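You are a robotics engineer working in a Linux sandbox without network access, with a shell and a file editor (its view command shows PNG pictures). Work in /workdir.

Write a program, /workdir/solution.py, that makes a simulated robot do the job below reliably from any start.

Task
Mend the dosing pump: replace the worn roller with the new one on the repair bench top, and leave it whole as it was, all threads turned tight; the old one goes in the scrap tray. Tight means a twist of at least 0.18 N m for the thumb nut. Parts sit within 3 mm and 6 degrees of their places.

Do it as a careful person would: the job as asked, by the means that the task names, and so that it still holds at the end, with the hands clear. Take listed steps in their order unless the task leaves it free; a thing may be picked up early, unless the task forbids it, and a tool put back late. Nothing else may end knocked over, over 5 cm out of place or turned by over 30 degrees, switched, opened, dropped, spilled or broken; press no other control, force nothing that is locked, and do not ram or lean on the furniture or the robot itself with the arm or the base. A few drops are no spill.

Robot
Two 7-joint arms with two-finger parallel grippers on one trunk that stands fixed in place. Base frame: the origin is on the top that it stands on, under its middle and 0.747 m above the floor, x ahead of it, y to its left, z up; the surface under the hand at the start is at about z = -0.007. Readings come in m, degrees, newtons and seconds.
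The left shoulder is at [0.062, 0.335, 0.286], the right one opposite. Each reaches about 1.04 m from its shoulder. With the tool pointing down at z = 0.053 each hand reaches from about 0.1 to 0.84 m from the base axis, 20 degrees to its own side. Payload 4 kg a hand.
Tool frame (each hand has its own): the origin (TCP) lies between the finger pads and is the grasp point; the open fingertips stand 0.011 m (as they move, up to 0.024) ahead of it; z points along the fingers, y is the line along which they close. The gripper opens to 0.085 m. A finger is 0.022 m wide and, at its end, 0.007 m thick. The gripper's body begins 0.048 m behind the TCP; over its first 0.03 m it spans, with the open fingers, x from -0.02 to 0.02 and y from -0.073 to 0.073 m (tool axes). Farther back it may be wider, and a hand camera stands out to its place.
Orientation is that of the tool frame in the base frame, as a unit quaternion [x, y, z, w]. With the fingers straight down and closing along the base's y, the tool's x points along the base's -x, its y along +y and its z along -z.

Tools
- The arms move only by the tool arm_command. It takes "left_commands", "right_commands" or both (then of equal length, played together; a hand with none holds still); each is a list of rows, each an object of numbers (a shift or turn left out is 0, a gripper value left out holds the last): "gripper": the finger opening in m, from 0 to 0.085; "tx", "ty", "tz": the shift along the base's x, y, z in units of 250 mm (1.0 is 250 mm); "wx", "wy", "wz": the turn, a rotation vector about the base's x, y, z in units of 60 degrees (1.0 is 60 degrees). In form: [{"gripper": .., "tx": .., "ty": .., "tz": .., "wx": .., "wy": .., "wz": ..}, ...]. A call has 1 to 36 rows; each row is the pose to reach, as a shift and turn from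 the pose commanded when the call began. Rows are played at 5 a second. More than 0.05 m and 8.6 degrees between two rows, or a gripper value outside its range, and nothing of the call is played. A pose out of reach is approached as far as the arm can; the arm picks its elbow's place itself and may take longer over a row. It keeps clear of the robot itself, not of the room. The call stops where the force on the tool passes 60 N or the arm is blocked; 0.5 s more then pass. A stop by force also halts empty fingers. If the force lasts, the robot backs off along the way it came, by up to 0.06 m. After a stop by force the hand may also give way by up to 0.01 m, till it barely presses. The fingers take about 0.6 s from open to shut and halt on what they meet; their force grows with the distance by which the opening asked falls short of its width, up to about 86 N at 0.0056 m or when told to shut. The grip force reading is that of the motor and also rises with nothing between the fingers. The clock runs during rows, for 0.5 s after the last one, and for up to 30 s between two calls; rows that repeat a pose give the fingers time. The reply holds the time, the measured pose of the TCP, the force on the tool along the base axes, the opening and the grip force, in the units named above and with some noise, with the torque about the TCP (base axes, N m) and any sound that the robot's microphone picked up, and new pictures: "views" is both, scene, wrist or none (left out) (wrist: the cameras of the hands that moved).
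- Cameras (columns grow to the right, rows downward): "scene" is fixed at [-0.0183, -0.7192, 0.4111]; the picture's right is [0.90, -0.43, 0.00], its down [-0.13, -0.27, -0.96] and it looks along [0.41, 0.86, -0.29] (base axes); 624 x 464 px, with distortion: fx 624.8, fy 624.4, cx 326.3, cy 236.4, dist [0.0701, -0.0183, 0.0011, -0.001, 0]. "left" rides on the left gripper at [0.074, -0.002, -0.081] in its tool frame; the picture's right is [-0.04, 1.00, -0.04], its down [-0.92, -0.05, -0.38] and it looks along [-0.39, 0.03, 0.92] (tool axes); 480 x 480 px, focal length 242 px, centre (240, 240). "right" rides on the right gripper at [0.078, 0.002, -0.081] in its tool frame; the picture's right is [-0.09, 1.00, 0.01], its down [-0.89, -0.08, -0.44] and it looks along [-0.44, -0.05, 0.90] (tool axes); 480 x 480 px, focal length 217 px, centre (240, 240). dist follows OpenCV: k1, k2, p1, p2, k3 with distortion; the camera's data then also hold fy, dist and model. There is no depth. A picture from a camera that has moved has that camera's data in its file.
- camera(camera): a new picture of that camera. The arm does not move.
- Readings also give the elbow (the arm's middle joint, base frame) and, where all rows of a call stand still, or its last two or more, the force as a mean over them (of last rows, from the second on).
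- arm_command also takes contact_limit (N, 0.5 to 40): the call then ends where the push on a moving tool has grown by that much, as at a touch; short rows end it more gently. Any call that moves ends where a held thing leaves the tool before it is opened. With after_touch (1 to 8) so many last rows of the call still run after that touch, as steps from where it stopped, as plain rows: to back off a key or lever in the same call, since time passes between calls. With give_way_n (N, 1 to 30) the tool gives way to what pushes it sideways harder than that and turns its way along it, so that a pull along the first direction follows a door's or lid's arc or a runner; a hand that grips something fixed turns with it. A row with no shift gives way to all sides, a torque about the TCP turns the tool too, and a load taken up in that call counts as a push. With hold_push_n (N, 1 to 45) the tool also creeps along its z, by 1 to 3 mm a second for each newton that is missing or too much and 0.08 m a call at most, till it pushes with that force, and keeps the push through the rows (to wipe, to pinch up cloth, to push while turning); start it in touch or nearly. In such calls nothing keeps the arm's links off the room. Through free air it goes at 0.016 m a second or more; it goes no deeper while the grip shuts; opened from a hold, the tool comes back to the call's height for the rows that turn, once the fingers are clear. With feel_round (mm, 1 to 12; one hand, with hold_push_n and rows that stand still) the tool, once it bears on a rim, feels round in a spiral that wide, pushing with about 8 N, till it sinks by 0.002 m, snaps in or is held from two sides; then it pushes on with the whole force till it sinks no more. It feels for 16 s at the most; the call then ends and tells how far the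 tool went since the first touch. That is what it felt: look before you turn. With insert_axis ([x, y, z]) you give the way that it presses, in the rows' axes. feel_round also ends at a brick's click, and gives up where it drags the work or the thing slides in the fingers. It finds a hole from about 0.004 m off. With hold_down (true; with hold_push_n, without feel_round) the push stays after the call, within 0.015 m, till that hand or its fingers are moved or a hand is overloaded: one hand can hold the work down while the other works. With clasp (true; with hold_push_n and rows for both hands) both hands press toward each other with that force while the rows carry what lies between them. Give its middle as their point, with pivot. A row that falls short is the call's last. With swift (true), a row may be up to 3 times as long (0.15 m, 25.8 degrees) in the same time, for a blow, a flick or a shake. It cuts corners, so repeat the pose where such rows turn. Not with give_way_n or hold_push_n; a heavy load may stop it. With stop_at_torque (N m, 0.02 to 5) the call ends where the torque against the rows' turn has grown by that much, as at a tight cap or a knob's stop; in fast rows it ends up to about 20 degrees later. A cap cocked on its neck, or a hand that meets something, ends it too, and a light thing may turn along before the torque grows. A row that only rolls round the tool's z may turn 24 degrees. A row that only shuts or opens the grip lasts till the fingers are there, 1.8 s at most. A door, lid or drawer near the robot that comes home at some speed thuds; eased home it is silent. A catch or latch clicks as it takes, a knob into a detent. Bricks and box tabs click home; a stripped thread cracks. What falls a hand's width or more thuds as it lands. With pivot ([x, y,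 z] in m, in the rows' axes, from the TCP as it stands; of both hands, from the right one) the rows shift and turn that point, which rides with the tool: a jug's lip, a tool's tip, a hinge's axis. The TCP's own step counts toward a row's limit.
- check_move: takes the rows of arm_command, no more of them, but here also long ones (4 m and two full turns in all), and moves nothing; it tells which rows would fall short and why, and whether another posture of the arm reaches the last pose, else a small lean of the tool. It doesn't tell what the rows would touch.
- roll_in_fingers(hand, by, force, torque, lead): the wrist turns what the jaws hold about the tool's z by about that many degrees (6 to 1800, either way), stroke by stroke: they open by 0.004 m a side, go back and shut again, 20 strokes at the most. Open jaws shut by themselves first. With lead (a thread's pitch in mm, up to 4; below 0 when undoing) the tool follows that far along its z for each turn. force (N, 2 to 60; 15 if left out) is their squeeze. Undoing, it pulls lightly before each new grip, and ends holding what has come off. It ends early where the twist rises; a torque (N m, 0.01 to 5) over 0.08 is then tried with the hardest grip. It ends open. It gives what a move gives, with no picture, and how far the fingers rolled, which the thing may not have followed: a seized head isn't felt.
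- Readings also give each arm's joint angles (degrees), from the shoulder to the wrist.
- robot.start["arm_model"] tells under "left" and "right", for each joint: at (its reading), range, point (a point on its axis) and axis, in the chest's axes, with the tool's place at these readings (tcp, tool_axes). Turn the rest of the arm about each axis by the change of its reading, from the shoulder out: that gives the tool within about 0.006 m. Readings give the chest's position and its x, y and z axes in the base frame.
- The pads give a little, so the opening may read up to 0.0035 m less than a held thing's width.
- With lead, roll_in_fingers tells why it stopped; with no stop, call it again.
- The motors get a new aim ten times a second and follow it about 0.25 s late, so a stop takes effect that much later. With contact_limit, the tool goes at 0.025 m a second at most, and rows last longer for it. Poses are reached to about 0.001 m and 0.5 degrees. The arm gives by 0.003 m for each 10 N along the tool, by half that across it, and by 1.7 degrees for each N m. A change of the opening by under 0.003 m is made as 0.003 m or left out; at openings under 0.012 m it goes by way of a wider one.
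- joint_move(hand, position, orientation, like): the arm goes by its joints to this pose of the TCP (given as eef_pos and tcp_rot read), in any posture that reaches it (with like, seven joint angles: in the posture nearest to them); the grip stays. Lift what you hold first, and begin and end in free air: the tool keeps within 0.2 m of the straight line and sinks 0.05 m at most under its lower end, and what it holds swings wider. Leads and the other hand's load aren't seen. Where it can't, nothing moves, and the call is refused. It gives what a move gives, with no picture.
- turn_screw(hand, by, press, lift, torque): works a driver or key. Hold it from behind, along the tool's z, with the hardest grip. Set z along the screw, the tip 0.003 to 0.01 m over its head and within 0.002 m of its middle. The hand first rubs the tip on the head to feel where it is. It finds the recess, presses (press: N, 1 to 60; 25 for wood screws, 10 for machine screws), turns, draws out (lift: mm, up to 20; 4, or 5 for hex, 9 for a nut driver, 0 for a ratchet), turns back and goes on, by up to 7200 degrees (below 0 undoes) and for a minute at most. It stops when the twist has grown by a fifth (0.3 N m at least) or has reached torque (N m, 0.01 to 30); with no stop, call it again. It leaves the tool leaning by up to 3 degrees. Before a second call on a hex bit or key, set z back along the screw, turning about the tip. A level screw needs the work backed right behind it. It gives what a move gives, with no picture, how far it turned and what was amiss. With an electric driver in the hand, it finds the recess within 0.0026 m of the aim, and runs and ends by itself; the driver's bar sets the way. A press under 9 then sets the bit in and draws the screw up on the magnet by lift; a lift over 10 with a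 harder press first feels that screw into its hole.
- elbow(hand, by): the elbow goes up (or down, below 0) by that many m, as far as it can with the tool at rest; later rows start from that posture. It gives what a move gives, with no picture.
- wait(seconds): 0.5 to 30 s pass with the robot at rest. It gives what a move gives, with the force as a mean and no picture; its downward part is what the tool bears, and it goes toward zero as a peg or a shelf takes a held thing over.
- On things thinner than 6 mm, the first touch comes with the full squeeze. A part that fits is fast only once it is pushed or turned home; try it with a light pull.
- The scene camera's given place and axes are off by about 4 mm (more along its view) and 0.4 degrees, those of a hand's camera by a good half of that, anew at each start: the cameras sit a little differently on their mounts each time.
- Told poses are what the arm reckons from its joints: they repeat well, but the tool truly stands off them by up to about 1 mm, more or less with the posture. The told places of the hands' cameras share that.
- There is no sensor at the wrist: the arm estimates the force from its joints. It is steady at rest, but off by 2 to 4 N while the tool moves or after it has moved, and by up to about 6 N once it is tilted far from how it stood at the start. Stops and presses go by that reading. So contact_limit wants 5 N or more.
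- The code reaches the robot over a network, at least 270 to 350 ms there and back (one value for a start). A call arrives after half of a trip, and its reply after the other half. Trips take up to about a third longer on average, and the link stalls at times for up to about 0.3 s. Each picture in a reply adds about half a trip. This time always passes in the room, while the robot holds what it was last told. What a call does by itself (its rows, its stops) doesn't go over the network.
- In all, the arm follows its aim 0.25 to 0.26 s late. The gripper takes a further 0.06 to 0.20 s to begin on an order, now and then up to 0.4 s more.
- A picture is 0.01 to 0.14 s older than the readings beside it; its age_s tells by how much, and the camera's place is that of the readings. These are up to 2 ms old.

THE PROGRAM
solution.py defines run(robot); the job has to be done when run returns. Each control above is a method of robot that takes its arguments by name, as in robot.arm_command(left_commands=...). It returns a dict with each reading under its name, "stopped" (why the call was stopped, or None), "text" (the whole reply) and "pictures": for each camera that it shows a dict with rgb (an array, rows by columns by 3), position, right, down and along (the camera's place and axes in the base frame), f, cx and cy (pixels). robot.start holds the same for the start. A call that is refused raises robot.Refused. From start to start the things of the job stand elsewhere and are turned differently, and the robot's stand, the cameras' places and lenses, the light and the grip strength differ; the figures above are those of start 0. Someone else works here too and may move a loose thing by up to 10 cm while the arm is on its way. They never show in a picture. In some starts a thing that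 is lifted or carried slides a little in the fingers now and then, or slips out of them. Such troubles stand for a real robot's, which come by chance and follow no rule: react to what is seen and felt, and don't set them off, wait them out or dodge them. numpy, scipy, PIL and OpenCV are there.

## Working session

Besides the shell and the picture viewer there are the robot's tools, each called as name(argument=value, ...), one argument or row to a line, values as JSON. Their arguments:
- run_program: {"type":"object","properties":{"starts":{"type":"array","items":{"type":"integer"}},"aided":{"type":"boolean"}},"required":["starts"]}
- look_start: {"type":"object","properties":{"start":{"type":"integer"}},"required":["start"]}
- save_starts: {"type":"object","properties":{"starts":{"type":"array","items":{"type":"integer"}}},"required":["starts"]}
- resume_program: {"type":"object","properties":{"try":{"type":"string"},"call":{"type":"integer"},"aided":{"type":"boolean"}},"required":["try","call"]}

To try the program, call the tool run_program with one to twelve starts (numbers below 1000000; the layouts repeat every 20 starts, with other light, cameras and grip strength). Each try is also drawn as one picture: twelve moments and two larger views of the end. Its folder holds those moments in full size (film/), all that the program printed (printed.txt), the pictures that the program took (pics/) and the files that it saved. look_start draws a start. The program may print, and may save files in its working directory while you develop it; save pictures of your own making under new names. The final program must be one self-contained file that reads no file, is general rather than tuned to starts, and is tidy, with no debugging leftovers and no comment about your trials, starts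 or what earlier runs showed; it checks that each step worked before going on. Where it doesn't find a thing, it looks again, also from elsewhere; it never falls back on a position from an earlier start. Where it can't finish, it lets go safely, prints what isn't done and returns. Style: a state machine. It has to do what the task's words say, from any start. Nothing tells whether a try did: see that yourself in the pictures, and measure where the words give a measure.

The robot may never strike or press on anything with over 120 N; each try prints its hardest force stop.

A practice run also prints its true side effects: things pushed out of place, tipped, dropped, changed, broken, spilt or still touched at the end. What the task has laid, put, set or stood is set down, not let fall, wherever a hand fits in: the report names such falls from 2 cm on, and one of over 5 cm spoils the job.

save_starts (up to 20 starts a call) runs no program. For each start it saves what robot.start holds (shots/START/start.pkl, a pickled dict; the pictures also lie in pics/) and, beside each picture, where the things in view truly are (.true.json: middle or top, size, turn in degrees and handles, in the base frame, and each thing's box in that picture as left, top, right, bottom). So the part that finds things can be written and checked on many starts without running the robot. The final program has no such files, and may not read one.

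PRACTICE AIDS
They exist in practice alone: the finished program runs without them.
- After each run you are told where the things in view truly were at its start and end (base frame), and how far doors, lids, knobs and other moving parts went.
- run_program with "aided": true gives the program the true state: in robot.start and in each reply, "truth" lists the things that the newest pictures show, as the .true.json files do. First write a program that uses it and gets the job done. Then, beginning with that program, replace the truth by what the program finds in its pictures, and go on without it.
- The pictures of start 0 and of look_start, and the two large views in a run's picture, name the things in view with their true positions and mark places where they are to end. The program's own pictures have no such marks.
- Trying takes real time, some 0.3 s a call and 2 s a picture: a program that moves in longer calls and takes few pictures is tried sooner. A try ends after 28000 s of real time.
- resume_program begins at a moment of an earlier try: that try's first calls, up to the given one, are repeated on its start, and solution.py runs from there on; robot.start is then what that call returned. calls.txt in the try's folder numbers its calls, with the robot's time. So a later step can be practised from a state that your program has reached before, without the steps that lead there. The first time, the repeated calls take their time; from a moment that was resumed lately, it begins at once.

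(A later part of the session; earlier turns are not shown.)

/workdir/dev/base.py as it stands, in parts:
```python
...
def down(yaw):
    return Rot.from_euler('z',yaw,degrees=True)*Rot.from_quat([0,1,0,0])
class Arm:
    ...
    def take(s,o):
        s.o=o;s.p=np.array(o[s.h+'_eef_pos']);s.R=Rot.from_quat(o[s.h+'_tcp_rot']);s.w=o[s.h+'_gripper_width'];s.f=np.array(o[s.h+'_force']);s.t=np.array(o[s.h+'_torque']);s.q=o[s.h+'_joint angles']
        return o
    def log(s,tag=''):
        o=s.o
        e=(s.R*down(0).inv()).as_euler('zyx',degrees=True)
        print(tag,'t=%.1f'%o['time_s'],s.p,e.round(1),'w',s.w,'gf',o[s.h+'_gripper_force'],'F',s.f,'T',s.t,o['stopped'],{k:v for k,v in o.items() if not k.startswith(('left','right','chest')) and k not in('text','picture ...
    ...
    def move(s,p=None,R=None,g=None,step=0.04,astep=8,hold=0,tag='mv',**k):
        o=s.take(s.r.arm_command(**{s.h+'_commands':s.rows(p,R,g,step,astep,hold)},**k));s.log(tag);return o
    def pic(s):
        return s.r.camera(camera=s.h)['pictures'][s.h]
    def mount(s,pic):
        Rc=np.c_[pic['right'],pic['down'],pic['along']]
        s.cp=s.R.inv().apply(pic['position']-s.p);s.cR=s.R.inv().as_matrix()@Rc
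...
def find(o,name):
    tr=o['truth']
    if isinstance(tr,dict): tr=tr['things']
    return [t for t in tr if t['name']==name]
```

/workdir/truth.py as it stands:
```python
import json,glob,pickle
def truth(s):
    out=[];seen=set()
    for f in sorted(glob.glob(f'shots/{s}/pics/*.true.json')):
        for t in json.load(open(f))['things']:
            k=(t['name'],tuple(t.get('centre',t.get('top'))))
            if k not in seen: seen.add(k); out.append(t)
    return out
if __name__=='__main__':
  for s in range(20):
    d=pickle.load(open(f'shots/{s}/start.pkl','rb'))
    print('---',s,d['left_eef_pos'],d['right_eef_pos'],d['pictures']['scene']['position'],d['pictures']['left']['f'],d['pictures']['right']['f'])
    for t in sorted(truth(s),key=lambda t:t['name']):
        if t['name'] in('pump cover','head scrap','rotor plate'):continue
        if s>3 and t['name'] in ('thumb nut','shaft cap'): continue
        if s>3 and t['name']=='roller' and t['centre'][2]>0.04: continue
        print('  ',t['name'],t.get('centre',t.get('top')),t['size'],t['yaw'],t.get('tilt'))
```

run_program(
  starts=[0],
  aided=true,
)

```text
start 0: the program ran to its end; ended at 31 s after 17 calls; force stops 0; side effects: none; picture: runs/002_start0/film.png
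truly, at the start (base frame, m): roller middle [0.412, -0.19, 0.006], turned -104.0 degrees; roller middle [0.304, -0.146, 0.071], turned -84.0 degrees; roller middle [0.299, -0.102, 0.071], turned -84.0 degrees; rotor plate middle [0.282, -0.126, 0.092], turned -84.0 degrees; pump cover middle [0.3, -0.124, 0.093], turned -84.0 degrees; shaft cap middle [0.289, -0.126, 0.108], turned -84.0 degrees; thumb nut middle [0.351, -0.119, 0.092], turned -84.0 degrees; thumb nut middle [0.251, -0.075, 0.094], turned -58.0 degrees; thumb nut middle [0.263, -0.183, 0.092], turned -84.0 degrees; worn roller middle [0.263, -0.128, 0.071], turned -84.0 degrees; head scrap top [0.358, 0.172, -0.003], turned -97.0 degrees; leaflet middle [0.602, -0.06, 0.124], turned -88.0 degrees; pump body middle [0.287, -0.126, 0.052], turned -84.0 degrees; scrap tray middle [0.358, 0.172, 0.008], turned -97.0 degrees; leaflet middle [0.855, -0.103, 0.124], turned 85.0 degrees
truly, at the end (base frame, m): roller middle [0.412, -0.19, 0.006], turned -104.0 degrees; roller middle [0.304, -0.146, 0.071], turned -84.0 degrees; rotor plate middle [0.282, -0.126, 0.092], turned -84.0 degrees; pump cover middle [0.3, -0.124, 0.093], turned -84.0 degrees; shaft cap middle [0.289, -0.126, 0.108], turned -84.0 degrees; thumb nut middle [0.351, -0.119, 0.092], turned -84.0 degrees; thumb nut middle [0.251, -0.075, 0.094], turned -58.0 degrees; thumb nut middle [0.263, -0.183, 0.092], turned -84.0 degrees; worn roller middle [0.263, -0.128, 0.071], turned -84.0 degrees; head scrap top [0.358, 0.172, -0.003], turned -97.0 degrees; leaflet middle [0.602, -0.06, 0.124], turned -88.0 degrees; pump body middle [0.287, -0.126, 0.052], turned -84.0 degrees; scrap tray middle [0.358, 0.172, 0.008], turned -97.0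 degrees; leaflet middle [0.855, -0.103, 0.124], turned 85.0 degrees
.058, 0.084]}, {'name': 'head scrap', 'top': [0.358, 0.172, -0.003], 'size': [0.108, 0.088], 'yaw': -97.0}, {'name': 'leaflet', 'centre': [0.602, -0.06, 0.124], 'size': [0.415, 0.19, 0.262], 'yaw': -88.0, 'tilt': 0, 'foot_top_z': [-0.007, 0.255]}, {'name': 'pump body', 'centre': [0.287, -0.126, 0.052], 'size': [0.167, 0.17, 0.116], 'yaw': -84.0, 'tilt': 0, 'foot_top_z': [-0.007, 0.11]}, {'name': 'scrap tray', 'centre': [0.358, 0.172, 0.008], 'size': [0.114, 0.093, 0.028], 'yaw': -97.0, 'tilt': 0, 'foot_top_z': [-0.007, 0.022]}, {'name': 'leaflet', 'centre': [0.855, -0.103, 0.124], 'size': [0.415, 0.19, 0.262], 'yaw': 85.0, 'tilt': 0, 'foot_top_z': [-0.007, 0.255]}]
mv t=3.0 [0.4498 0.4    0.3503] [-0.1 -0.1 -0.2] w 0.0852 gf 0.1 F [-0.2 -1.5 -0.1] T [ 0.21 -0.03  0.27] None {}
mv t=4.9 [ 0.3145 -0.121   0.2535] [ 0.   0.  -0.3] w 0.0852 gf 0.4 F [ 0.5 -0.4  2.1] T [0.24 0.09 0.11] None {}
time_s: 4.9
left_eef_pos: [0.4499, 0.4001, 0.3502]
left_tcp_rot: [0.0, 1.0, 0.0, 0.0]
left_force: [-0.3, -1.3, 0.1]
left_torque: [0.24, -0.06, 0.26]
left_gripper_width: 0.0852
left_gripper_force: 0.0
left_joint angles: [-49.1, 18.4, -53.8, 84.2, 14.8, 84.8, 175.4]
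left_elbow: [0.138, 0.432, 0.6871]
right_eef_pos: [0.3145, -0.121, 0.2535]
right_tcp_rot: [0.0, 1.0, -0.003, 0.0]
right_force: [0.5, -0.4, 2.1]
right_torque: [0.24, 0.09, 0.11]
right_gripper_width: 0.0852
right_gripper_force: 0.4
right_joint angles: [152.6, -22.5, 95.1, 111.5, 24.4, 68.6, 113.4]
right_elbow: [0.2041, -0.3909, 0.677]
right joints allow a turn about the tool's z of: [310.0, -110.0]
chest position: [-0.0, 0.0, 0.2859]
chest axes: [[1.0, 0.0, 0.0], [0.0, 1.0, 0.0], [0.0, 0.0, 1.0]]
mv t=7.1 [ 0.3348 -0.123   0.1551] [-0.1  0.1  0.2] w 0.0852 gf 0.1 F [ 0.2 -0.3  0.5] T [0.1  0.15 0.04] None {}
mv t=9.7 [ 0.2939 -0.1237  0.1775] [  0.4 -28.1   0.2] w 0.0852 gf 0.1 F [-0.4  0.9  1.2] T [-0.18  0.17  0.19] None {}
mv t=18.2 [ 0.2913 -0.123   0.1778] [ 26.1 -26.1  12.7] w 0.0852 gf 0.0 F [ 0.8  0.8 -0.2] T [-0.13  0.16  0.15] None {}
mv t=19.8 [ 0.2913 -0.1229  0.1778] [ 26.1 -26.1  12.7] w 0.0852 gf 0.1 F [ 0.8  0.7 -0.2] T [-0.12  0.15  0.13] None {}
mv t=24.2 [ 0.2838 -0.1007  0.2529] [89.9  0.  -0. ] w 0.0852 gf 0.1 F [-0.5 -1.  -0.7] T [ 0.03 -0.17 -0.07] None {}
mv t=28.1 [ 0.5351 -0.135   0.293 ] [  0.1 -35.1  -0.1] w 0.0852 gf 0.0 F [-1.5  1.1  0. ] T [-0.3  -0.21 -0.02] None {}
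mv t=30.8 [ 0.5357 -0.029   0.2931] [ -0.4 -35.    0.2] w 0.0852 gf 0.0 F [0.3 0.8 0.4] T [-0.34  0.08  0.11] None {}
```

```bash
cd /workdir; ls runs/002_start0 runs/002_start0/*/; cat runs/002_start0/calls.txt | cut -c1-250; cat > mont.py <<'E'
import sys
from PIL import Image, ImageDraw
# usage: mont.py out cols size [crop=l,t,r,b] files...
out,cols,size=sys.argv[1],int(sys.argv[2]),int(sys.argv[3]);fs=sys.argv[4:];crop=None
if fs[0].startswith('crop='): crop=tuple(map(int,fs[0][5:].split(',')));fs=fs[1:]
ims=[]
for f in fs:
    m=Image.open(f).convert('RGB')
    if crop:m=m.crop(crop)
    m=m.resize((size,int(size*m.size[1]/m.size[0])),Image.BICUBIC if size>m.size[0] else Image.LANCZOS)
    ImageDraw.Draw(m).text((3,3),f.replace('runs/','').replace('pics/','')[-34:-4],fill=(255,255,0));ims.append(m)
h=max(m.size[1] for m in ims)
M=Image.new('RGB',(cols*size,h*((len(ims)+cols-1)//cols)))
for i,m in enumerate(ims):M.paste(m,(i%cols*size,i//cols*h))
M.save(out)
E
python3 mont.py pics/m.png 2 800 crop=90,30,390,330 $(ls runs/002_start0/pics/*right.png | sed -n '2,5p'); python3 mont.py pics/m2.png 2 800 $(ls runs/002_start0/pics/*right.png | tail -2)
```

```text
runs/002_start0:
calls.txt
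film
film.png
pics
printed.txt
solution.py

runs/002_start0/film/:
00_0s.png
01_0s.png
02_5s.png
03_5s.png
04_18s.png
05_18s.png
06_24s.png
07_24s.png
08_31s.png
09_31s.png
10_31s.png
11_31s.png

runs/002_start0/pics/:
000_left.json
000_left.png
000_right.json
000_right.png
000_scene.json
000_scene.png
003_right.json
003_right.png
006_right.json
006_right.png
008_right.json
008_right.png
011_right.json
011_right.png
013_right.json
013_right.png
016_right.json
016_right.png
018_right.json
018_right.png
021_right.json
021_right.png
1 3.0 s arm_command
2 4.9 s arm_command
3 5.3 s camera
4 7.1 s arm_command
5 7.4 s camera
6 9.7 s arm_command
7 10.0 s camera
8 18.2 s arm_command
9 18.6 s camera
10 19.8 s arm_command
11 20.2 s camera
12 24.2 s arm_command
13 24.5 s camera
14 28.1 s arm_command
15 28.4 s camera
16 30.8 s arm_command
17 31.1 s camera
```

View /workdir/pics/m.png

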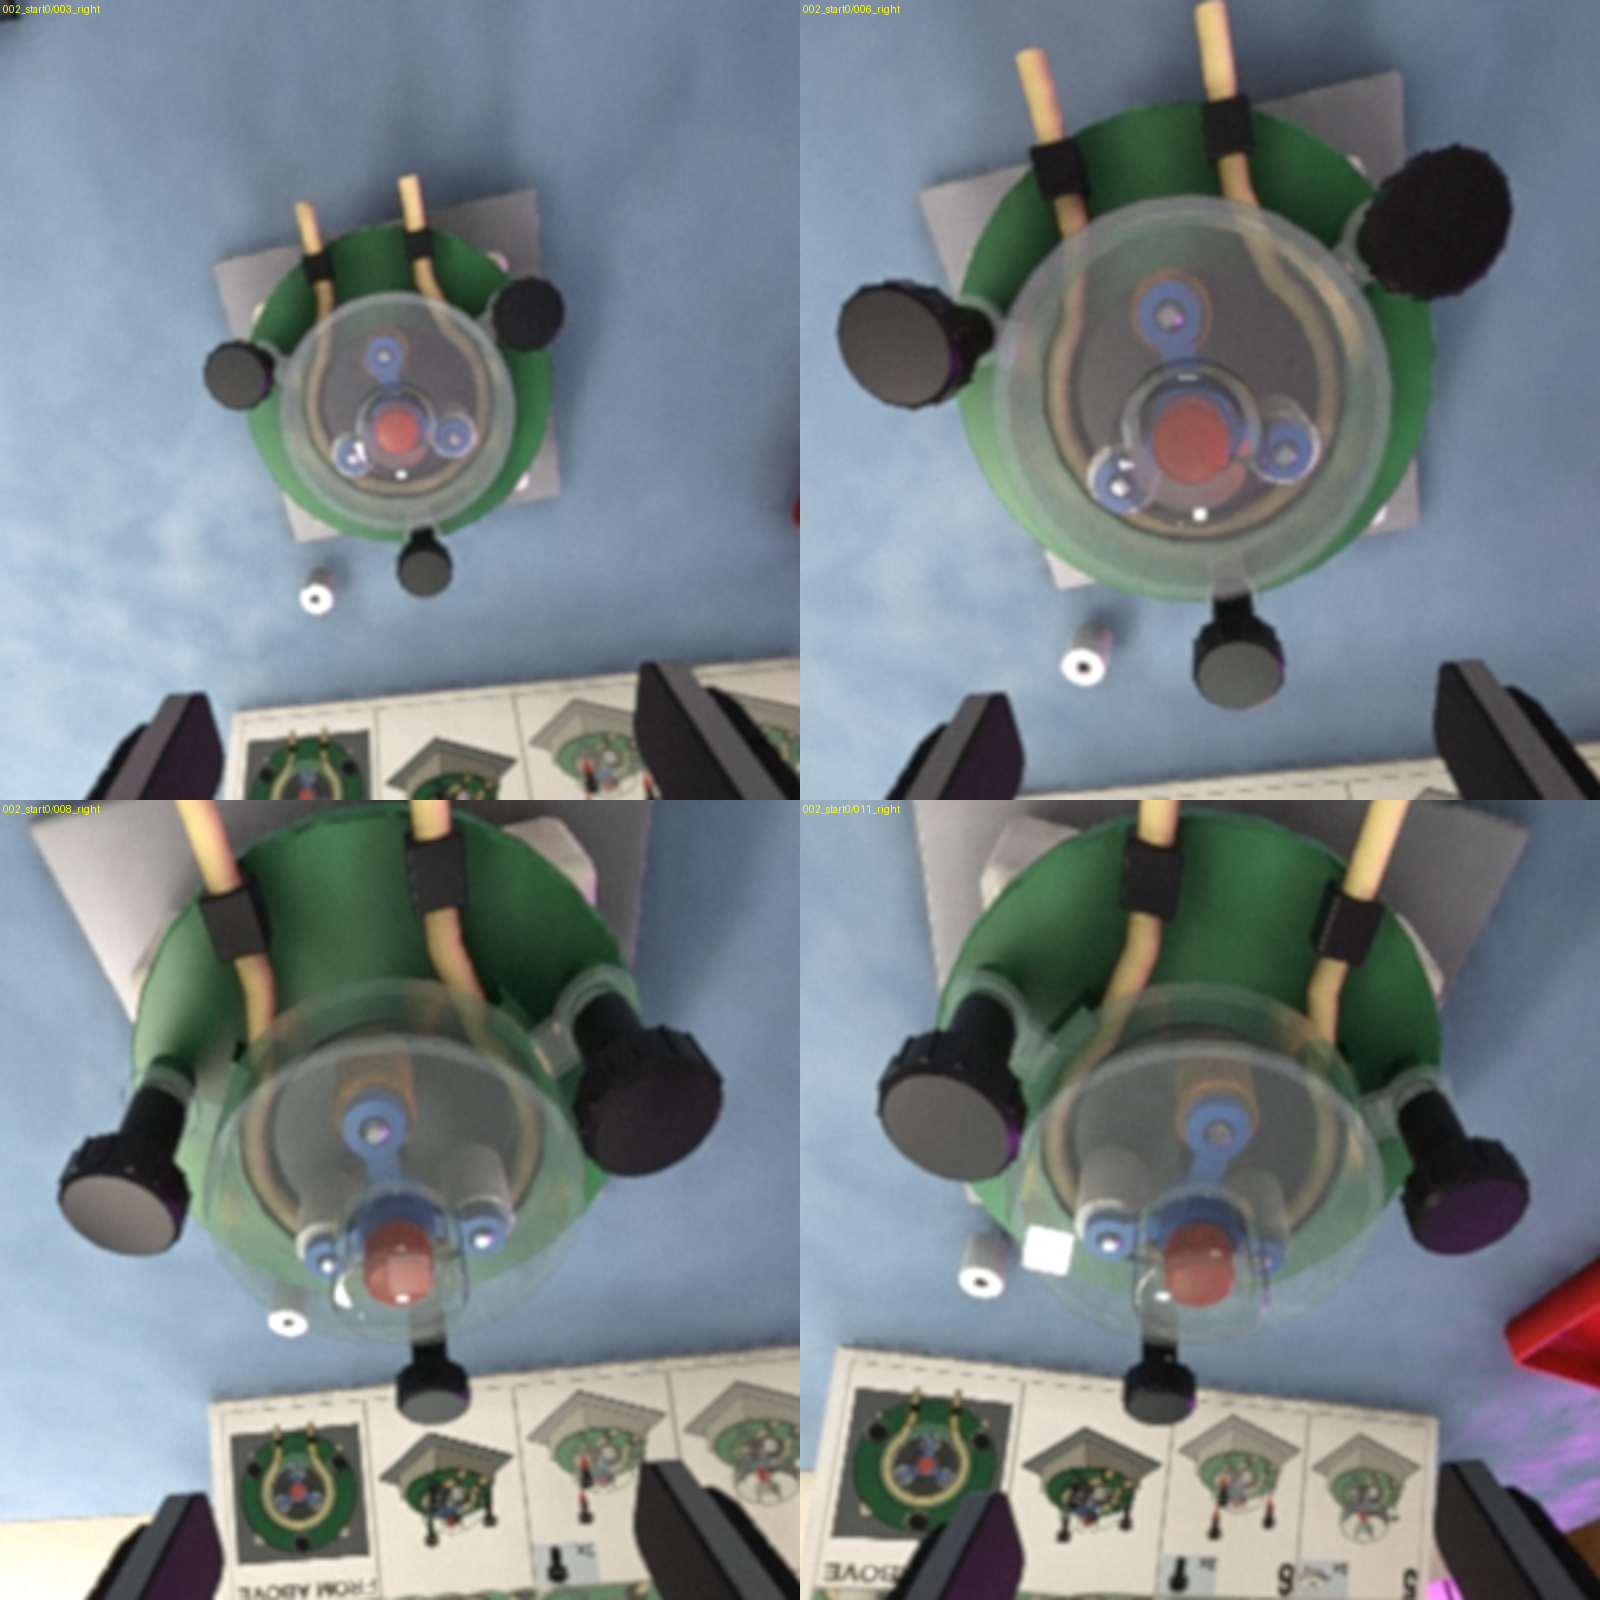

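View /workdir/pics/m2.png

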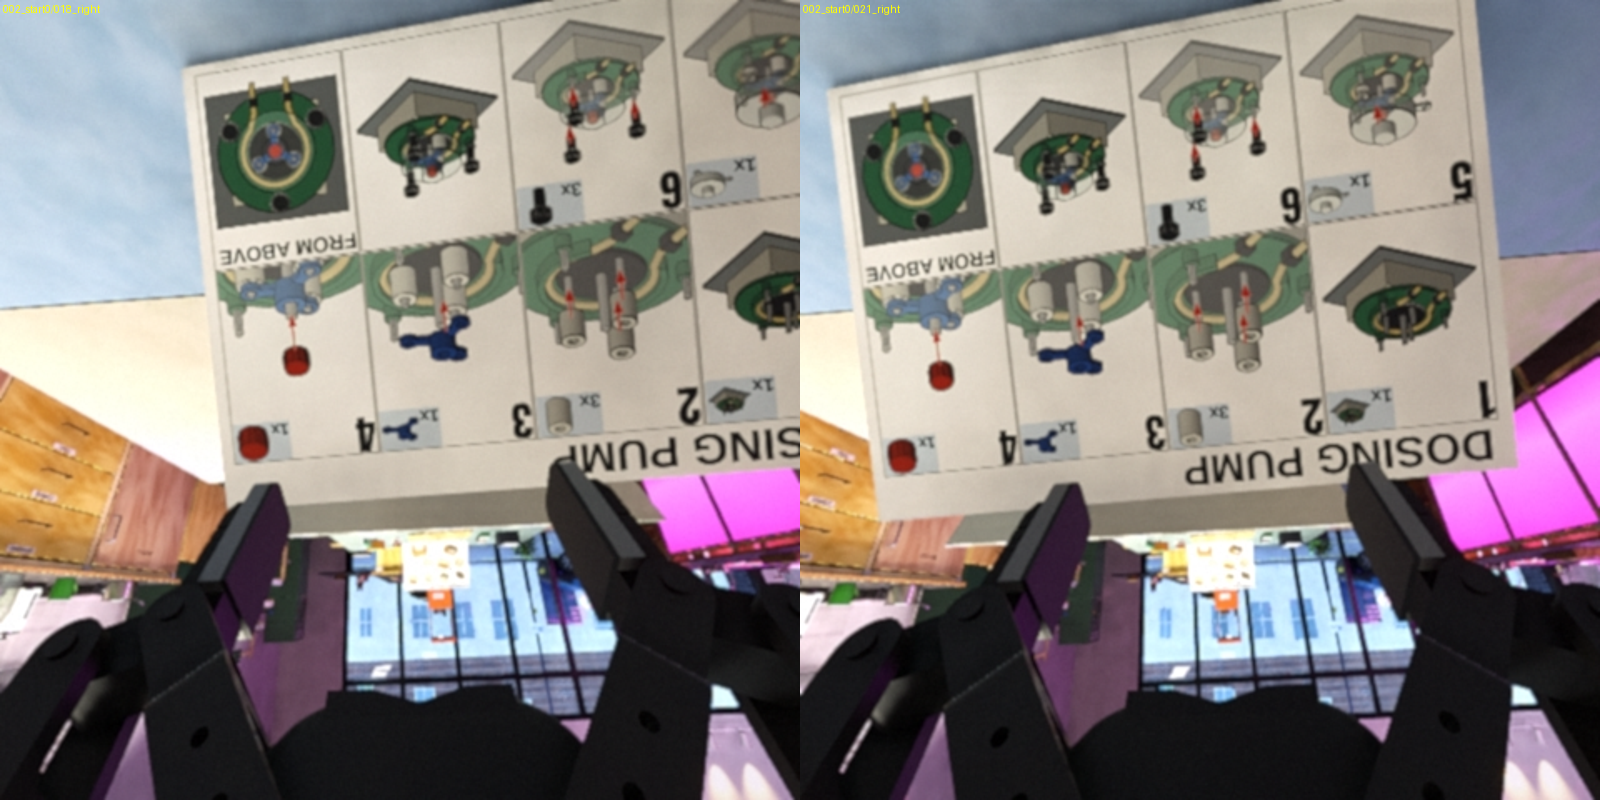

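```bash
cd /workdir; python3 -c "
import pickle,numpy as np
from scipy.spatial.transform import Rotation as Rot
from truth import truth
for s in range(20):
    d=pickle.load(open(f'shots/{s}/start.pkl','rb'))
    out=[]
    for h in ('left','right'):
        R=Rot.from_quat(d[h+'_tcp_rot']);p=d['pictures'][h]
        out+=[d['arm_model'][h]['point'][0],np.round(d[h+'_joint angles']).astype(int),(R.inv().apply(p['position']-d[h+'_eef_pos'])*1000).round().astype(int),R.inv().apply(p['along']).round(2),'dist' in p]
    if s<8:print(s,*out)
for s in range(20):
    T=truth(s);b=[t for t in T if t['name']=='pump body'][0]
    print(s,b['size'][1],b['foot_top_z'],[(t['foot_top_z'][0],(t['yaw']-b['yaw'])%360) for t in T if t['name']=='thumb nut'],[t['centre'][:2] for t in T if t['name']=='scrap tray'],[t['top'][:2] for t in T if t['name']=='head scrap'],{t['name'] for t in T}-{'thumb nut','pump body','roller','worn roller','leaflet','scrap tray','head scrap','shaft cap','rotor plate','pump cover'})
"
cat > dev/ov.py <<'E'
import json,numpy as np,cv2
def load(f):
    p=json.load(open(f[:-4]+'.json'))
    for k in('position','right','down','along'):p[k]=np.array(p[k])
    p['rgb']=cv2.imread(f)[:,:,::-1].copy();return p
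def proj(p,X):
    d=np.atleast_2d(X)-p['position'];z=d@p['along']
    return np.c_[p['cx']+p['f']*(d@p['right'])/z,p['cy']+p['f']*(d@p['down'])/z]
def circ(c,r,z,n=48):
    a=np.linspace(0,2*np.pi,n,endpoint=False);return np.c_[c[0]+r*np.cos(a),c[1]+r*np.sin(a),np.full(n,z)]
def overlay(p,pts,crop,S):
    l,t,r,b=crop
    im=cv2.resize(p['rgb'][t:b,l:r],None,fx=S,fy=S,interpolation=cv2.INTER_CUBIC)
    for X in pts:
        for u in (proj(p,X)-[l,t])*S: cv2.circle(im,(int(u[0]),int(u[1])),1,(255,255,0),-1)
    return im[:,:,::-1]
E
python3 -c "
from dev.ov import *
c=(0.289,-0.126)
P=[circ(c,0.047,0.095),circ(c,0.013,0.12,20),circ(c,0.072,0.056)]+[circ(n,0.0125,z,16) for n in((0.351,-0.119),(0.263,-0.183)) for z in (0.113,0.1)]
cv2.imwrite('pics/m.png',np.hstack([overlay(load(f'runs/002_start0/pics/{i}_right.png'),P,(90,30,390,330),2.5) for i in ('006','008')]))
"
```

```text
0 [0.06, 0.33, -0.1283] [ 26  39 -14  55   9  87 142] [ 73  -2 -81] [-0.39  0.03  0.92] False [0.06, -0.33, -0.1283] [112 -32  68 104  29  90 132] [ 78   1 -81] [-0.44 -0.05  0.9 ] False
1 [0.06, 0.33, -0.1283] [ -4  21 -40  94  14  70 141] [ 83   4 -84] [-0.4  -0.06  0.91] False [0.06, -0.33, -0.1283] [-24  19 -61  88  16  83 142] [ 73  -3 -81] [-0.51 -0.    0.86] False
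2 [0.06, 0.33, -0.1283] [-21  18 -58  88  16  82 142] [ 77   4 -81] [-0.48 -0.02  0.88] False [0.06, -0.33, -0.1283] [ -7  17 -42  86  12  81 144] [ 82   4 -86] [-0.37 -0.04  0.93] False
3 [0.06, 0.33, -0.1283] [ 10  23 -31  82  12  78 139] [ 75   5 -84] [-0.5   0.    0.87] False [0.06, -0.33, -0.1283] [-45  37 -86  91  37  87 137] [ 83  -4 -83] [-0.46 -0.01  0.89] False
4 [0.06, 0.33, -0.1283] [ 27  38 -13  46   8  96 144] [ 74   3 -83] [-0.43  0.05  0.9 ] False [0.06, -0.33, -0.1283] [  34   17   62   80  -15   91 -154] [ 77  -1 -84] [-0.48 -0.01  0.88] False
5 [0.06, 0.33, -0.1283] [-13  13 -44  80   9  90 150] [ 74   3 -80] [-0.47 -0.01  0.88] False [0.06, -0.33, -0.1283] [ 15   8 -23  84   3  89 142] [ 76   4 -80] [-0.48 -0.06  0.87] False
6 [0.06, 0.33, -0.1283] [-14  17 -50  81  13  88 144] [ 73   4 -80] [-0.37  0.01  0.93] False [0.06, -0.33, -0.1283] [ 25   0  -4  95   0  84 150] [ 78  -5 -81] [-0.5  -0.01  0.87] False
7 [0.06, 0.33, -0.1283] [ -5  17 -41  81  11  86 144] [ 73  -3 -83] [-0.5  -0.01  0.87] False [0.06, -0.33, -0.1283] [  0  21 -40  84  14  80 140] [ 84  -2 -85] [-0.39  0.03  0.92] False
0 0.17 [-0.007, 0.11] [(0.072, 0.0), (0.074, 26.0), (0.072, 0.0)] [[0.358, 0.172]] [[0.358, 0.172]] set()
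1 0.167 [-0.007, 0.107] [(0.069, 0.0), (0.069, 0.0), (0.069, 0.0)] [[0.734, 0.018]] [[0.734, 0.018]] set()
2 0.183 [-0.006, 0.119] [(0.078, 0.0), (0.078, 0.0), (0.08, 173.0)] [[0.656, -0.007]] [[0.656, -0.007]] set()
3 0.173 [-0.01, 0.109] [(0.07, 0.0), (0.071, 16.0), (0.07, 0.0)] [[0.363, 0.187]] [[0.363, 0.187]] set()
4 0.186 [-0.007, 0.12] [(0.079, 277.0), (0.08, 260.0), (0.079, 145.0)] [] [[0.195, 0.139]] set()
5 0.183 [-0.001, 0.124] [(0.084, 57.0), (0.085, 239.0), (0.083, 0.0)] [] [[0.733, 0.086]] set()
6 0.185 [-0.004, 0.122] [(0.081, 0.0), (0.082, 329.0), (0.082, 214.0)] [] [[0.795, 0.02]] set()
7 0.165 [-0.004, 0.108] [(0.072, 0.0), (0.072, 0.0), (0.073, 143.0)] [[0.695, 0.062]] [[0.695, 0.062]] set()
8 0.163 [-0.005, 0.106] [(0.07, 0.0), (0.071, 244.0), (0.072, 149.0)] [[0.31, -0.15]] [[0.31, -0.15]] set()
9 0.172 [-0.006, 0.112] [(0.073, 0.0), (0.074, 224.0), (0.073, 0.0)] [[0.749, -0.069]] [[0.749, -0.069]] set()
10 0.161 [-0.004, 0.105] [(0.07, 239.0), (0.07, 309.0), (0.07, 228.0)] [] [[0.779, 0.063]] set()
11 0.169 [-0.001, 0.115] [(0.078, 274.0), (0.077, 0.0), (0.077, 0.0)] [] [[0.824, 0.059]] set()
12 0.163 [-0.005, 0.106] [(0.07, 172.0), (0.071, 241.0), (0.071, 256.0)] [] [[0.806, 0.035]] set()
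13 0.171 [-0.007, 0.11] [(0.073, 126.0), (0.072, 0.0), (0.072, 262.0)] [] [[0.767, -0.017]] set()
14 0.184 [-0.002, 0.124] [(0.084, 283.0), (0.084, 252.0), (0.083, 0.0)] [] [[0.718, 0.087]] set()
15 0.175 [-0.003, 0.116] [(0.077, 0.0), (0.077, 0.0), (0.077, 0.0)] [[0.219, -0.042]] [[0.219, -0.042]] set()
16 0.165 [-0.009, 0.104] [(0.068, 213.0), (0.067, 0.0), (0.067, 0.0)] [[0.203, -0.098]] [] set()
17 0.182 [-0.008, 0.116] [(0.075, 0.0), (0.077, 86.0), (0.075, 0.0)] [[0.199, -0.098]] [[0.199, -0.098]] set()
18 0.179 [-0.007, 0.115] [(0.075, 0.0), (0.076, 265.0), (0.075, 0.0)] [[0.275, -0.055]] [[0.275, -0.055]] set()
19 0.167 [-0.009, 0.105] [(0.068, 0.0), (0.068, 0.0), (0.068, 0.0)] [[0.291, -0.003]] [[0.291, -0.003]] set()
```

View /workdir/pics/m.png

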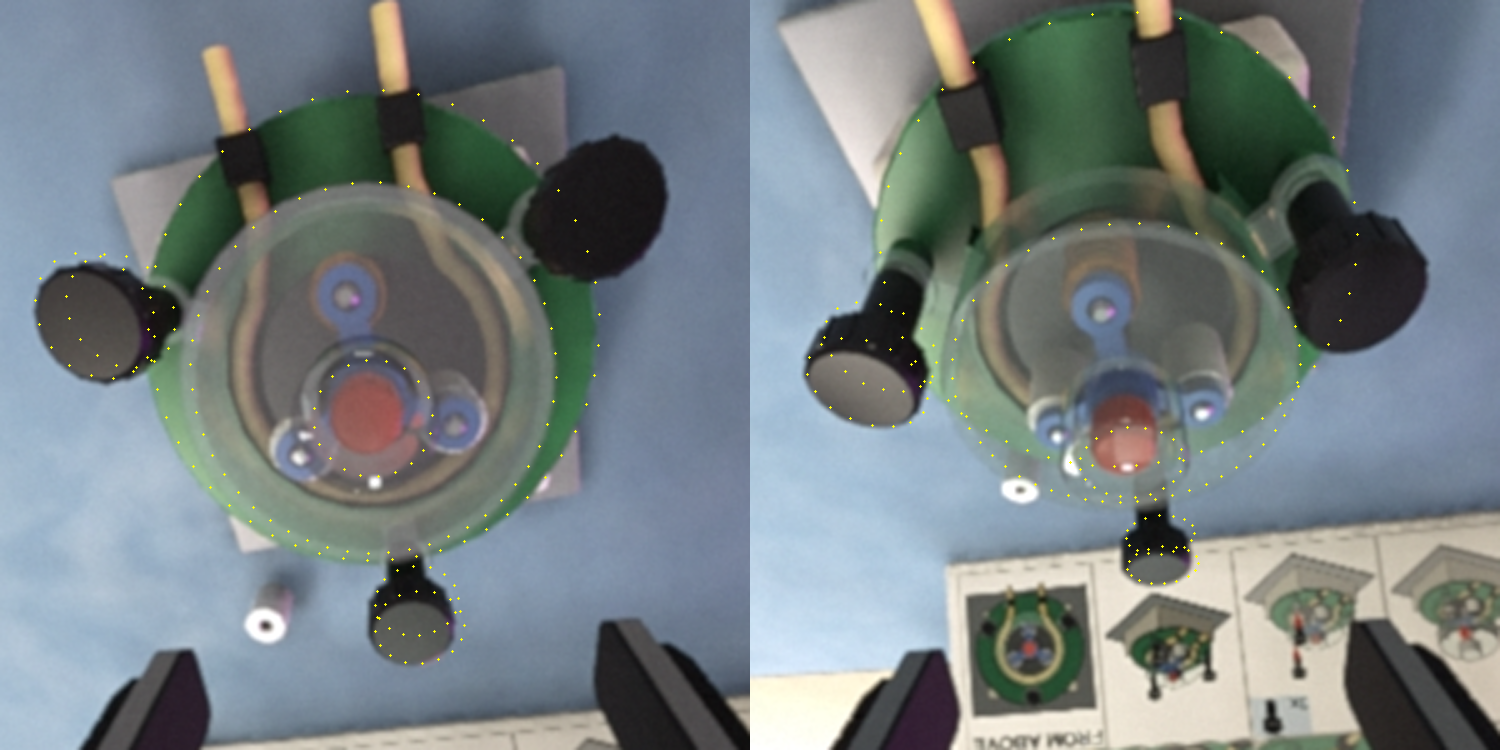

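```bash
cd /workdir; cat >> dev/base.py <<'E'
def tr(a,*names):
    o=a.r.camera(camera='scene')
    for n in names:
        print('   TRUE',n,[(t['centre'],t['yaw'],t['tilt']) for t in find(o,n)])
def roll(a,**k):
    o=a.take(a.r.roll_in_fingers(hand=a.h,**k));a.log('roll');print([l for l in o['text'].split('\n') if not l.startswith(('left_','right_','chest','time'))]);return o
E
cat dev/base.py > solution.py; cat >> solution.py <<'E'
def run(robot):
    a=Arm(robot,'right');a.mount(robot.start['pictures']['right'])
    l=Arm(robot,'left');l.move([0.45,0.4,0.35])
    n=np.array([0.351,-0.119,0.113])
    a.move(n+[0,0,0.06],down(0),g=0.04)
    a.move(n+[0,0,0.010],down(0),contact_limit=8,hold=2);a.pic()
    a.move(g=0.02,hold=3,tag='grip');a.pic()
    tr(a,'thumb nut','pump body')
    for i in range(5):
        o=roll(a,by=-360,lead=-1.5,force=30)
        tr(a,'thumb nut','pump body')
        if a.w<0.027:break
    a.pic()
    a.move(a.p+[0,0,0.03],contact_limit=10);a.pic()
    tr(a,'thumb nut','pump body')
E
```

```text
(no output)
```

run_program(
  starts=[0],
  aided=true,
)

```text
start 0: the program ran to its end; ended at 211 s after 21 calls; force stops 0; side effects: none; picture: runs/003_start0/film.png
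truly, at the start (base frame, m): roller middle [0.412, -0.19, 0.006], turned -104.0 degrees; roller middle [0.304, -0.146, 0.071], turned -84.0 degrees; roller middle [0.299, -0.102, 0.071], turned -84.0 degrees; rotor plate middle [0.282, -0.126, 0.092], turned -84.0 degrees; pump cover middle [0.3, -0.124, 0.093], turned -84.0 degrees; shaft cap middle [0.289, -0.126, 0.108], turned -84.0 degrees; thumb nut middle [0.351, -0.119, 0.092], turned -84.0 degrees; thumb nut middle [0.251, -0.075, 0.094], turned -58.0 degrees; thumb nut middle [0.263, -0.183, 0.092], turned -84.0 degrees; worn roller middle [0.263, -0.128, 0.071], turned -84.0 degrees; head scrap top [0.358, 0.172, -0.003], turned -97.0 degrees; leaflet middle [0.602, -0.06, 0.124], turned -88.0 degrees; pump body middle [0.287, -0.126, 0.052], turned -84.0 degrees; scrap tray middle [0.358, 0.172, 0.008], turned -97.0 degrees; leaflet middle [0.855, -0.103, 0.124], turned 85.0 degrees
truly, at the end (base frame, m): roller middle [0.412, -0.19, 0.006], turned -104.0 degrees; roller middle [0.304, -0.146, 0.071], turned -84.0 degrees; roller middle [0.299, -0.102, 0.071], turned -84.0 degrees; rotor plate middle [0.282, -0.126, 0.092], turned -84.0 degrees; pump cover middle [0.3, -0.124, 0.093], turned -84.0 degrees; shaft cap middle [0.289, -0.126, 0.108], turned -84.0 degrees; thumb nut middle [0.351, -0.119, 0.097], turned -83.0 degrees; thumb nut middle [0.251, -0.075, 0.094], turned -58.0 degrees; thumb nut middle [0.263, -0.183, 0.092], turned -84.0 degrees; worn roller middle [0.263, -0.128, 0.071], turned -84.0 degrees; head scrap top [0.358, 0.172, -0.003], turned -97.0 degrees; pump body middle [0.287, -0.126, 0.052], turned -84.0 degrees; leaflet middle [0.602, -0.06, 0.124], turned -88.0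 degrees; scrap tray middle [0.358, 0.172, 0.008], turned -97.0 degrees
grip t=11.2 [ 0.351  -0.1189  0.1227] [-0.1 -0.   0.2] w 0.0244 gf 41.6 F [0.1 0.3 2.8] T [ 0.1   0.29 -0.02] None {}
   TRUE thumb nut [([0.351, -0.119, 0.092], -84.0, 0), ([0.251, -0.075, 0.094], -58.0, 0), ([0.263, -0.183, 0.092], -84.0, 0)]
   TRUE pump body [([0.287, -0.126, 0.052], -84.0, 0)]
roll t=48.8 [ 0.3513 -0.1193  0.1242] [-0.1  0.5  0.9] w 0.0356 gf 0.7 F [ 0.2 -1.   0. ] T [0.05 0.16 0.09] None {'fingers rolled': -360.0, 'strokes': 3}
['fingers rolled: -360.0', 'strokes: 3']
   TRUE thumb nut [([0.351, -0.119, 0.093], -84.0, 0), ([0.251, -0.075, 0.094], -58.0, 0), ([0.263, -0.183, 0.092], -84.0, 0)]
   TRUE pump body [([0.287, -0.126, 0.052], -84.0, 0)]
roll t=89.0 [ 0.3512 -0.119   0.1258] [ 0.   0.8 -0.3] w 0.0356 gf 0.6 F [-0.9 -0.6  1.8] T [0.   0.   0.02] None {'fingers rolled': -360.0, 'strokes': 4}
['fingers rolled: -360.0', 'strokes: 4']
   TRUE thumb nut [([0.351, -0.119, 0.094], -84.0, 0), ([0.251, -0.075, 0.094], -58.0, 0), ([0.263, -0.183, 0.092], -84.0, 0)]
   TRUE pump body [([0.287, -0.126, 0.052], -84.0, 0)]
roll t=128.5 [ 0.351  -0.1188  0.1275] [ 0.5  0.5 -0.8] w 0.0356 gf 0.1 F [-0.7  0.1 -0.2] T [-0.1   0.07  0.21] None {'fingers rolled': -360.0, 'strokes': 4}
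['fingers rolled: -360.0', 'strokes: 4']
   TRUE thumb nut [([0.351, -0.119, 0.095], -83.0, 0), ([0.251, -0.075, 0.094], -58.0, 0), ([0.263, -0.183, 0.092], -84.0, 0)]
   TRUE pump body [([0.287, -0.126, 0.052], -84.0, 0)]
roll t=169.1 [ 0.3516 -0.1188  0.1286] [ 0.5 -0.3 -0.3] w 0.0356 gf 0.0 F [-0.5  0.6  0.1] T [ 0.07  0.09 -0.01] None {'fingers rolled': -360.0, 'strokes': 4}
['fingers rolled: -360.0', 'strokes: 4']
   TRUE thumb nut [([0.351, -0.119, 0.096], -83.0, 0), ([0.251, -0.075, 0.094], -58.0, 0), ([0.263, -0.183, 0.092], -84.0, 0)]
   TRUE pump body [([0.287, -0.126, 0.052], -84.0, 0)]
roll t=206.9 [ 0.3511 -0.119   0.1299] [ 1.  -1.1  0.8] w 0.0356 gf 0.1 F [0.3 0.8 1.2] T [-0.2   0.24 -0.03] None {'fingers rolled': -360.0, 'strokes': 4}
['fingers rolled: -360.0', 'strokes: 4']
   TRUE thumb nut [([0.351, -0.119, 0.097], -83.0, 0), ([0.251, -0.075, 0.094], -58.0, 0), ([0.263, -0.183, 0.092], -84.0, 0)]
   TRUE pump body [([0.287, -0.126, 0.052], -84.0, 0)]
mv t=210.1 [ 0.3505 -0.1193  0.1596] [ 1.  -1.1  0.8] w 0.0356 gf 0.1 F [-0.3  0.6  0.9] T [-0.15  0.07  0.  ] None {}
   TRUE thumb nut [([0.351, -0.119, 0.097], -83.0, 0), ([0.251, -0.075, 0.094], -58.0, 0), ([0.263, -0.183, 0.092], -84.0, 0)]
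   TRUE pump body [([0.287, -0.126, 0.052], -84.0, 0)]
```

```bash
cd /workdir; cat runs/003_start0/calls.txt | tr '\n' ';'; cat >> dev/base.py <<'E'
def extra(o): return [l for l in o['text'].split('\n') if not l.startswith(('left_','right_','chest','time'))]
E
cat dev/base.py > solution.py; cat >> solution.py <<'E'
import time
def run(robot):
    a=Arm(robot,'right')
    n=np.array([0.351,-0.119,0.128])
    a.move(n,down(0));print(a.q,extra(a.o))
    def turn(deg,**k):
        m=int(np.ceil(abs(deg)/23.5));z=a.R.apply([0,0,1])
        rows=[dict(zip(('wx','wy','wz'),map(float,z*deg*i/m/60))) for i in range(1,m+1)]
        t=time.time()
        a.take(robot.arm_command(right_commands=rows,**k));a.log('turn');print(a.q,extra(a.o),time.time()-t)
    turn(20)
    for i in range(4):
        a.move(g=0.02,tag='grip')
        a.move(a.p+[0,0,0.002],hold=2,tag='pull')
        turn(-280 if i else -40)
        tr(a,'thumb nut')
        a.move(g=0.034,tag='open')
        a.move(n+[0,0,0.0008*i])
        turn(280 if i else 40)
E
```

```text
1 3.1 s arm_command;2 5.1 s arm_command;3 8.4 s arm_command;4 8.9 s camera;5 11.2 s arm_command;6 11.5 s camera;7 12.1 s camera;8 48.8 s roll_in_fingers;9 49.1 s camera;10 89.0 s roll_in_fingers;11 89.3 s camera;12 128.5 s roll_in_fingers;13 128.9 s camera;14 169.1 s roll_in_fingers;15 169.5 s camera;16 206.9 s roll_in_fingers;17 207.3 s camera;18 207.8 s camera;19 210.1 s arm_command;20 210.4 s camera;21 211.0 s camera;
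```

resume_program(
  try="003_start0",
  call=17,
  aided=true,
)

```text
start 0: the program ran to its end; ended at 266 s after 30 calls; force stops 0; side effects: none; picture: runs/004_start0/film.png
truly, at the start (base frame, m): roller middle [0.412, -0.19, 0.006], turned -104.0 degrees; roller middle [0.304, -0.146, 0.071], turned -84.0 degrees; roller middle [0.299, -0.102, 0.071], turned -84.0 degrees; rotor plate middle [0.282, -0.126, 0.092], turned -84.0 degrees; pump cover middle [0.3, -0.124, 0.093], turned -84.0 degrees; shaft cap middle [0.289, -0.126, 0.108], turned -84.0 degrees; thumb nut middle [0.351, -0.119, 0.092], turned -84.0 degrees; thumb nut middle [0.251, -0.075, 0.094], turned -58.0 degrees; thumb nut middle [0.263, -0.183, 0.092], turned -84.0 degrees; worn roller middle [0.263, -0.128, 0.071], turned -84.0 degrees; head scrap top [0.358, 0.172, -0.003], turned -97.0 degrees; leaflet middle [0.602, -0.06, 0.124], turned -88.0 degrees; pump body middle [0.287, -0.126, 0.052], turned -84.0 degrees; scrap tray middle [0.358, 0.172, 0.008], turned -97.0 degrees; leaflet middle [0.855, -0.103, 0.124], turned 85.0 degrees
truly, at the end (base frame, m): roller middle [0.412, -0.19, 0.006], turned -104.0 degrees; roller middle [0.304, -0.146, 0.071], turned -84.0 degrees; roller middle [0.299, -0.102, 0.071], turned -84.0 degrees; rotor plate middle [0.282, -0.126, 0.092], turned -84.0 degrees; pump cover middle [0.3, -0.124, 0.093], turned -84.0 degrees; shaft cap middle [0.289, -0.126, 0.108], turned -84.0 degrees; thumb nut middle [0.351, -0.119, 0.099], turned -70.0 degrees; thumb nut middle [0.251, -0.075, 0.094], turned -58.0 degrees; thumb nut middle [0.263, -0.183, 0.092], turned -84.0 degrees; worn roller middle [0.263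, -0.128, 0.071], turned -84.0 degrees; head scrap top [0.358, 0.172, -0.003], turned -97.0 degrees; pump body middle [0.287, -0.126, 0.052], turned -84.0 degrees; leaflet middle [0.602, -0.06, 0.124], turned -88.0 degrees; scrap tray middle [0.358, 0.172, 0.008], turned -97.0 degrees
4] w 0.034 gf 0.0 F [-0.7  0.1 -0.2] T [-0.14 -0.14  0.14] None {}
[167.8, -36.5, 113.9, 119.7, 43.3, 52.3, -65.8] ["right joints allow a turn about the tool's z of: [120.0, -280.0]"] 3.219029426574707
grip t=234.6 [ 0.3494 -0.1195  0.1308] [-167.    -0.3    0.2] w 0.024 gf 47.9 F [ 1.2 -2.5  0.6] T [-0.2   0.02  0.01] None {}
pull t=236.1 [ 0.3494 -0.1196  0.1309] [-167.    -0.3    0.2] w 0.024 gf 47.9 F [ 2.4 -1.6 -5.1] T [-0.21  0.01 -0.01] None {}
turn t=241.4 [ 0.3507 -0.1174  0.1317] [ 1.128e+02 -1.000e-01  6.000e-01] w 0.024 gf 47.3 F [ 2.5  3.2 -2.1] T [-0.05  0.29  0.04] None {}
[173.6, -89.3, 59.0, 119.2, 73.4, 115.8, 176.0] ["right joints allow a turn about the tool's z of: [360.0, 0.0]"] 21.160992860794067
   TRUE thumb nut [([0.351, -0.119, 0.098], 11.0, 0), ([0.251, -0.075, 0.094], -58.0, 0), ([0.263, -0.183, 0.092], -84.0, 0)]
open t=243.6 [ 0.3507 -0.1174  0.1317] [113.    0.    0.6] w 0.034 gf 0.0 F [-0.2  0.2  1.3] T [-0.13  0.06  0.08] None {}
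mv t=244.6 [ 0.3494 -0.1197  0.1309] [113.   -0.5   0.4] w 0.034 gf 0.0 F [-0.4  0.3  0.9] T [-0.06  0.15  0.02] None {}
turn t=249.9 [ 0.3497 -0.1202  0.1313] [-167.1   -0.4    0.4] w 0.034 gf 0.1 F [-0.7  0.3  0.4] T [-0.07 -0.03  0.03] None {}
[167.6, -35.7, 114.6, 120.0, 42.7, 51.5, -64.8] ["right joints allow a turn about the tool's z of: [120.0, -280.0]"] 3.3696298599243164
grip t=251.1 [ 0.3496 -0.1197  0.1314] [-166.8   -0.4    0.4] w 0.0244 gf 47.8 F [-1.1  0.4  2.9] T [-0.1   0.   -0.04] None {}
pull t=252.6 [ 0.3495 -0.1196  0.1313] [-166.8   -0.4    0.4] w 0.0244 gf 48.1 F [-0.4  1.  -3.1] T [-0.07 -0.03 -0.04] None {}
turn t=257.8 [ 0.3504 -0.1197  0.1326] [113.   -0.5   0.6] w 0.0244 gf 47.7 F [1.1 1.4 0.9] T [-0.14 -0.07  0.  ] None {}
[173.7, -89.4, 58.5, 119.7, 73.4, 116.4, 175.6] ["right joints allow a turn about the tool's z of: [360.0, 0.0]"] 20.772242784500122
   TRUE thumb nut [([0.351, -0.12, 0.1], -70.0, 3), ([0.251, -0.075, 0.094], -58.0, 0), ([0.263, -0.183, 0.092], -84.0, 0)]
open t=259.6 [ 0.35   -0.1205  0.1326] [112.8  -0.6   0.4] w 0.034 gf 0.0 F [-0.9  0.5  0.6] T [-0.27 -0.07 -0.08] None {}
mv t=260.7 [ 0.351  -0.1183  0.131 ] [112.8  -0.7   0.4] w 0.034 gf 0.0 F [-0.9  0.4  1.1] T [-0.16 -0.13  0.  ] None {}
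turn t=266.0 [ 0.3509 -0.118   0.1307] [-167.1   -1.1    0.4] w 0.034 gf 0.2 F [ 0.2 -0.1 -0.2] T [-0.13  0.08  0.09] None {}
[167.6, -36.5, 113.4, 120.1, 44.6, 52.1, -67.1] ["right joints allow a turn about the tool's z of: [120.0, -280.0]"] 3.014782190322876
```

```bash
cd /workdir; cat $(ls -d runs/* | tail -1)/printed.txt | cut -c1-200 | head -20
```

```text
mv t=208.5 [ 0.3512 -0.119   0.1282] [ 0.  -0.3  0.2] w 0.0356 gf 0.0 F [-0.3  1.6  0.7] T [-0.32  0.04  0.1 ] None {}
[163.3, -58.4, 89.4, 119.7, 62.0, 75.3, 80.4] ["right joints allow a turn about the tool's z of: [290.0, -110.0]"]
turn t=209.6 [ 0.351  -0.1192  0.1282] [-20.   0.  -0.] w 0.0356 gf 0.1 F [0.3 0.  1. ] T [-0.11  0.16  0.08] None {}
[163.9, -48.0, 100.1, 119.5, 54.7, 63.8, 68.9] ["right joints allow a turn about the tool's z of: [270.0, -130.0]"] 0.7859041690826416
grip t=211.1 [ 0.3511 -0.1189  0.1283] [-19.9   0.1   0.1] w 0.0244 gf 41.8 F [-0.3  0.   1.9] T [-0.03  0.06  0.04] None {}
pull t=212.6 [ 0.3511 -0.1189  0.1283] [-19.9   0.1   0.1] w 0.0244 gf 41.2 F [ 0.2  0.6 -4.6] T [-0.03  0.04  0.03] None {}
turn t=214.0 [ 0.3511 -0.1192  0.1285] [20.1 -0.1  0.1] w 0.0244 gf 41.3 F [ 0.4  1.1 -5.7] T [-0.14  0.26 -0.05] None {}
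[164.6, -67.7, 81.0, 119.5, 66.3, 86.4, 95.0] ["right joints allow a turn about the tool's z of: [310.0, -90.0]"] 5.328254222869873
   TRUE thumb nut [([0.351, -0.119, 0.097], -43.0, 0), ([0.251, -0.075, 0.094], -58.0, 0), ([0.263, -0.183, 0.092], -84.0, 0)]
open t=216.2 [ 0.3511 -0.1191  0.1285] [20.  -0.1  0.1] w 0.034 gf 0.1 F [0.5 0.8 0.7] T [-0.14  0.25 -0.04] None {}
mv t=217.3 [ 0.3511 -0.1192  0.1293] [20.  -0.1  0. ] w 0.034 gf 0.2 F [0.1 0.5 0. ] T [-0.05  0.19  0.04] None {}
turn t=218.7 [ 0.3511 -0.1194  0.1292] [-20.   -0.1   0.1] w 0.034 gf 0.1 F [0.2 0.3 1.2] T [-0.18  0.1  -0.07] None {}
[164.0, -46.4, 101.4, 119.5, 53.5, 62.3, 70.3] ["right joints allow a turn about the tool's z of: [270.0, -120.0]"] 0.779594898223877
grip t=220.1 [ 0.351  -0.1191  0.1292] [-19.9  -0.    0.2] w 0.0244 gf 46.0 F [0.1 0.4 1.3] T [-0.19  0.08 -0.07] None {}
pull t=221.6 [ 0.351  -0.1191  0.1292] [-19.9  -0.    0.2] w 0.0244 gf 45.7 F [ 0.4  1.  -5.2] T [-0.15  0.06 -0.07] None {}
turn t=224.7 [ 0.3514 -0.1195  0.1296] [1.133e+02 1.000e-01 1.000e-01] w 0.0244 gf 45.8 F [ 5.  -1.5 -4.4] T [-0.23  0.43  0.  ] None {}
[174.3, -90.6, 58.1, 119.0, 73.7, 117.7, 175.9] ['right hand out of reach, approached as far as the arm can: row 6 (row 6: joint 1, 6, 7 at its end (1 is at the shoulder); short by 0.001 m and 7.0 deg
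   TRUE thumb nut [([0.351, -0.119, 0.098], 90.0, 0), ([0.251, -0.075, 0.094], -58.0, 0), ([0.263, -0.183, 0.092], -84.0, 0)]
open t=226.9 [ 0.3516 -0.1195  0.1296] [1.134e+02 1.000e-01 1.000e-01] w 0.034 gf 0.1 F [-0.7 -0.9  0.9] T [-0.01 -0.05  0.06] None {}
mv t=228.1 [ 0.3497 -0.1184  0.1311] [113.    0.    0.4] w 0.034 gf 0.1 F [-0.5  0.  -0.5] T [0.   0.02 0.01] None {}
```

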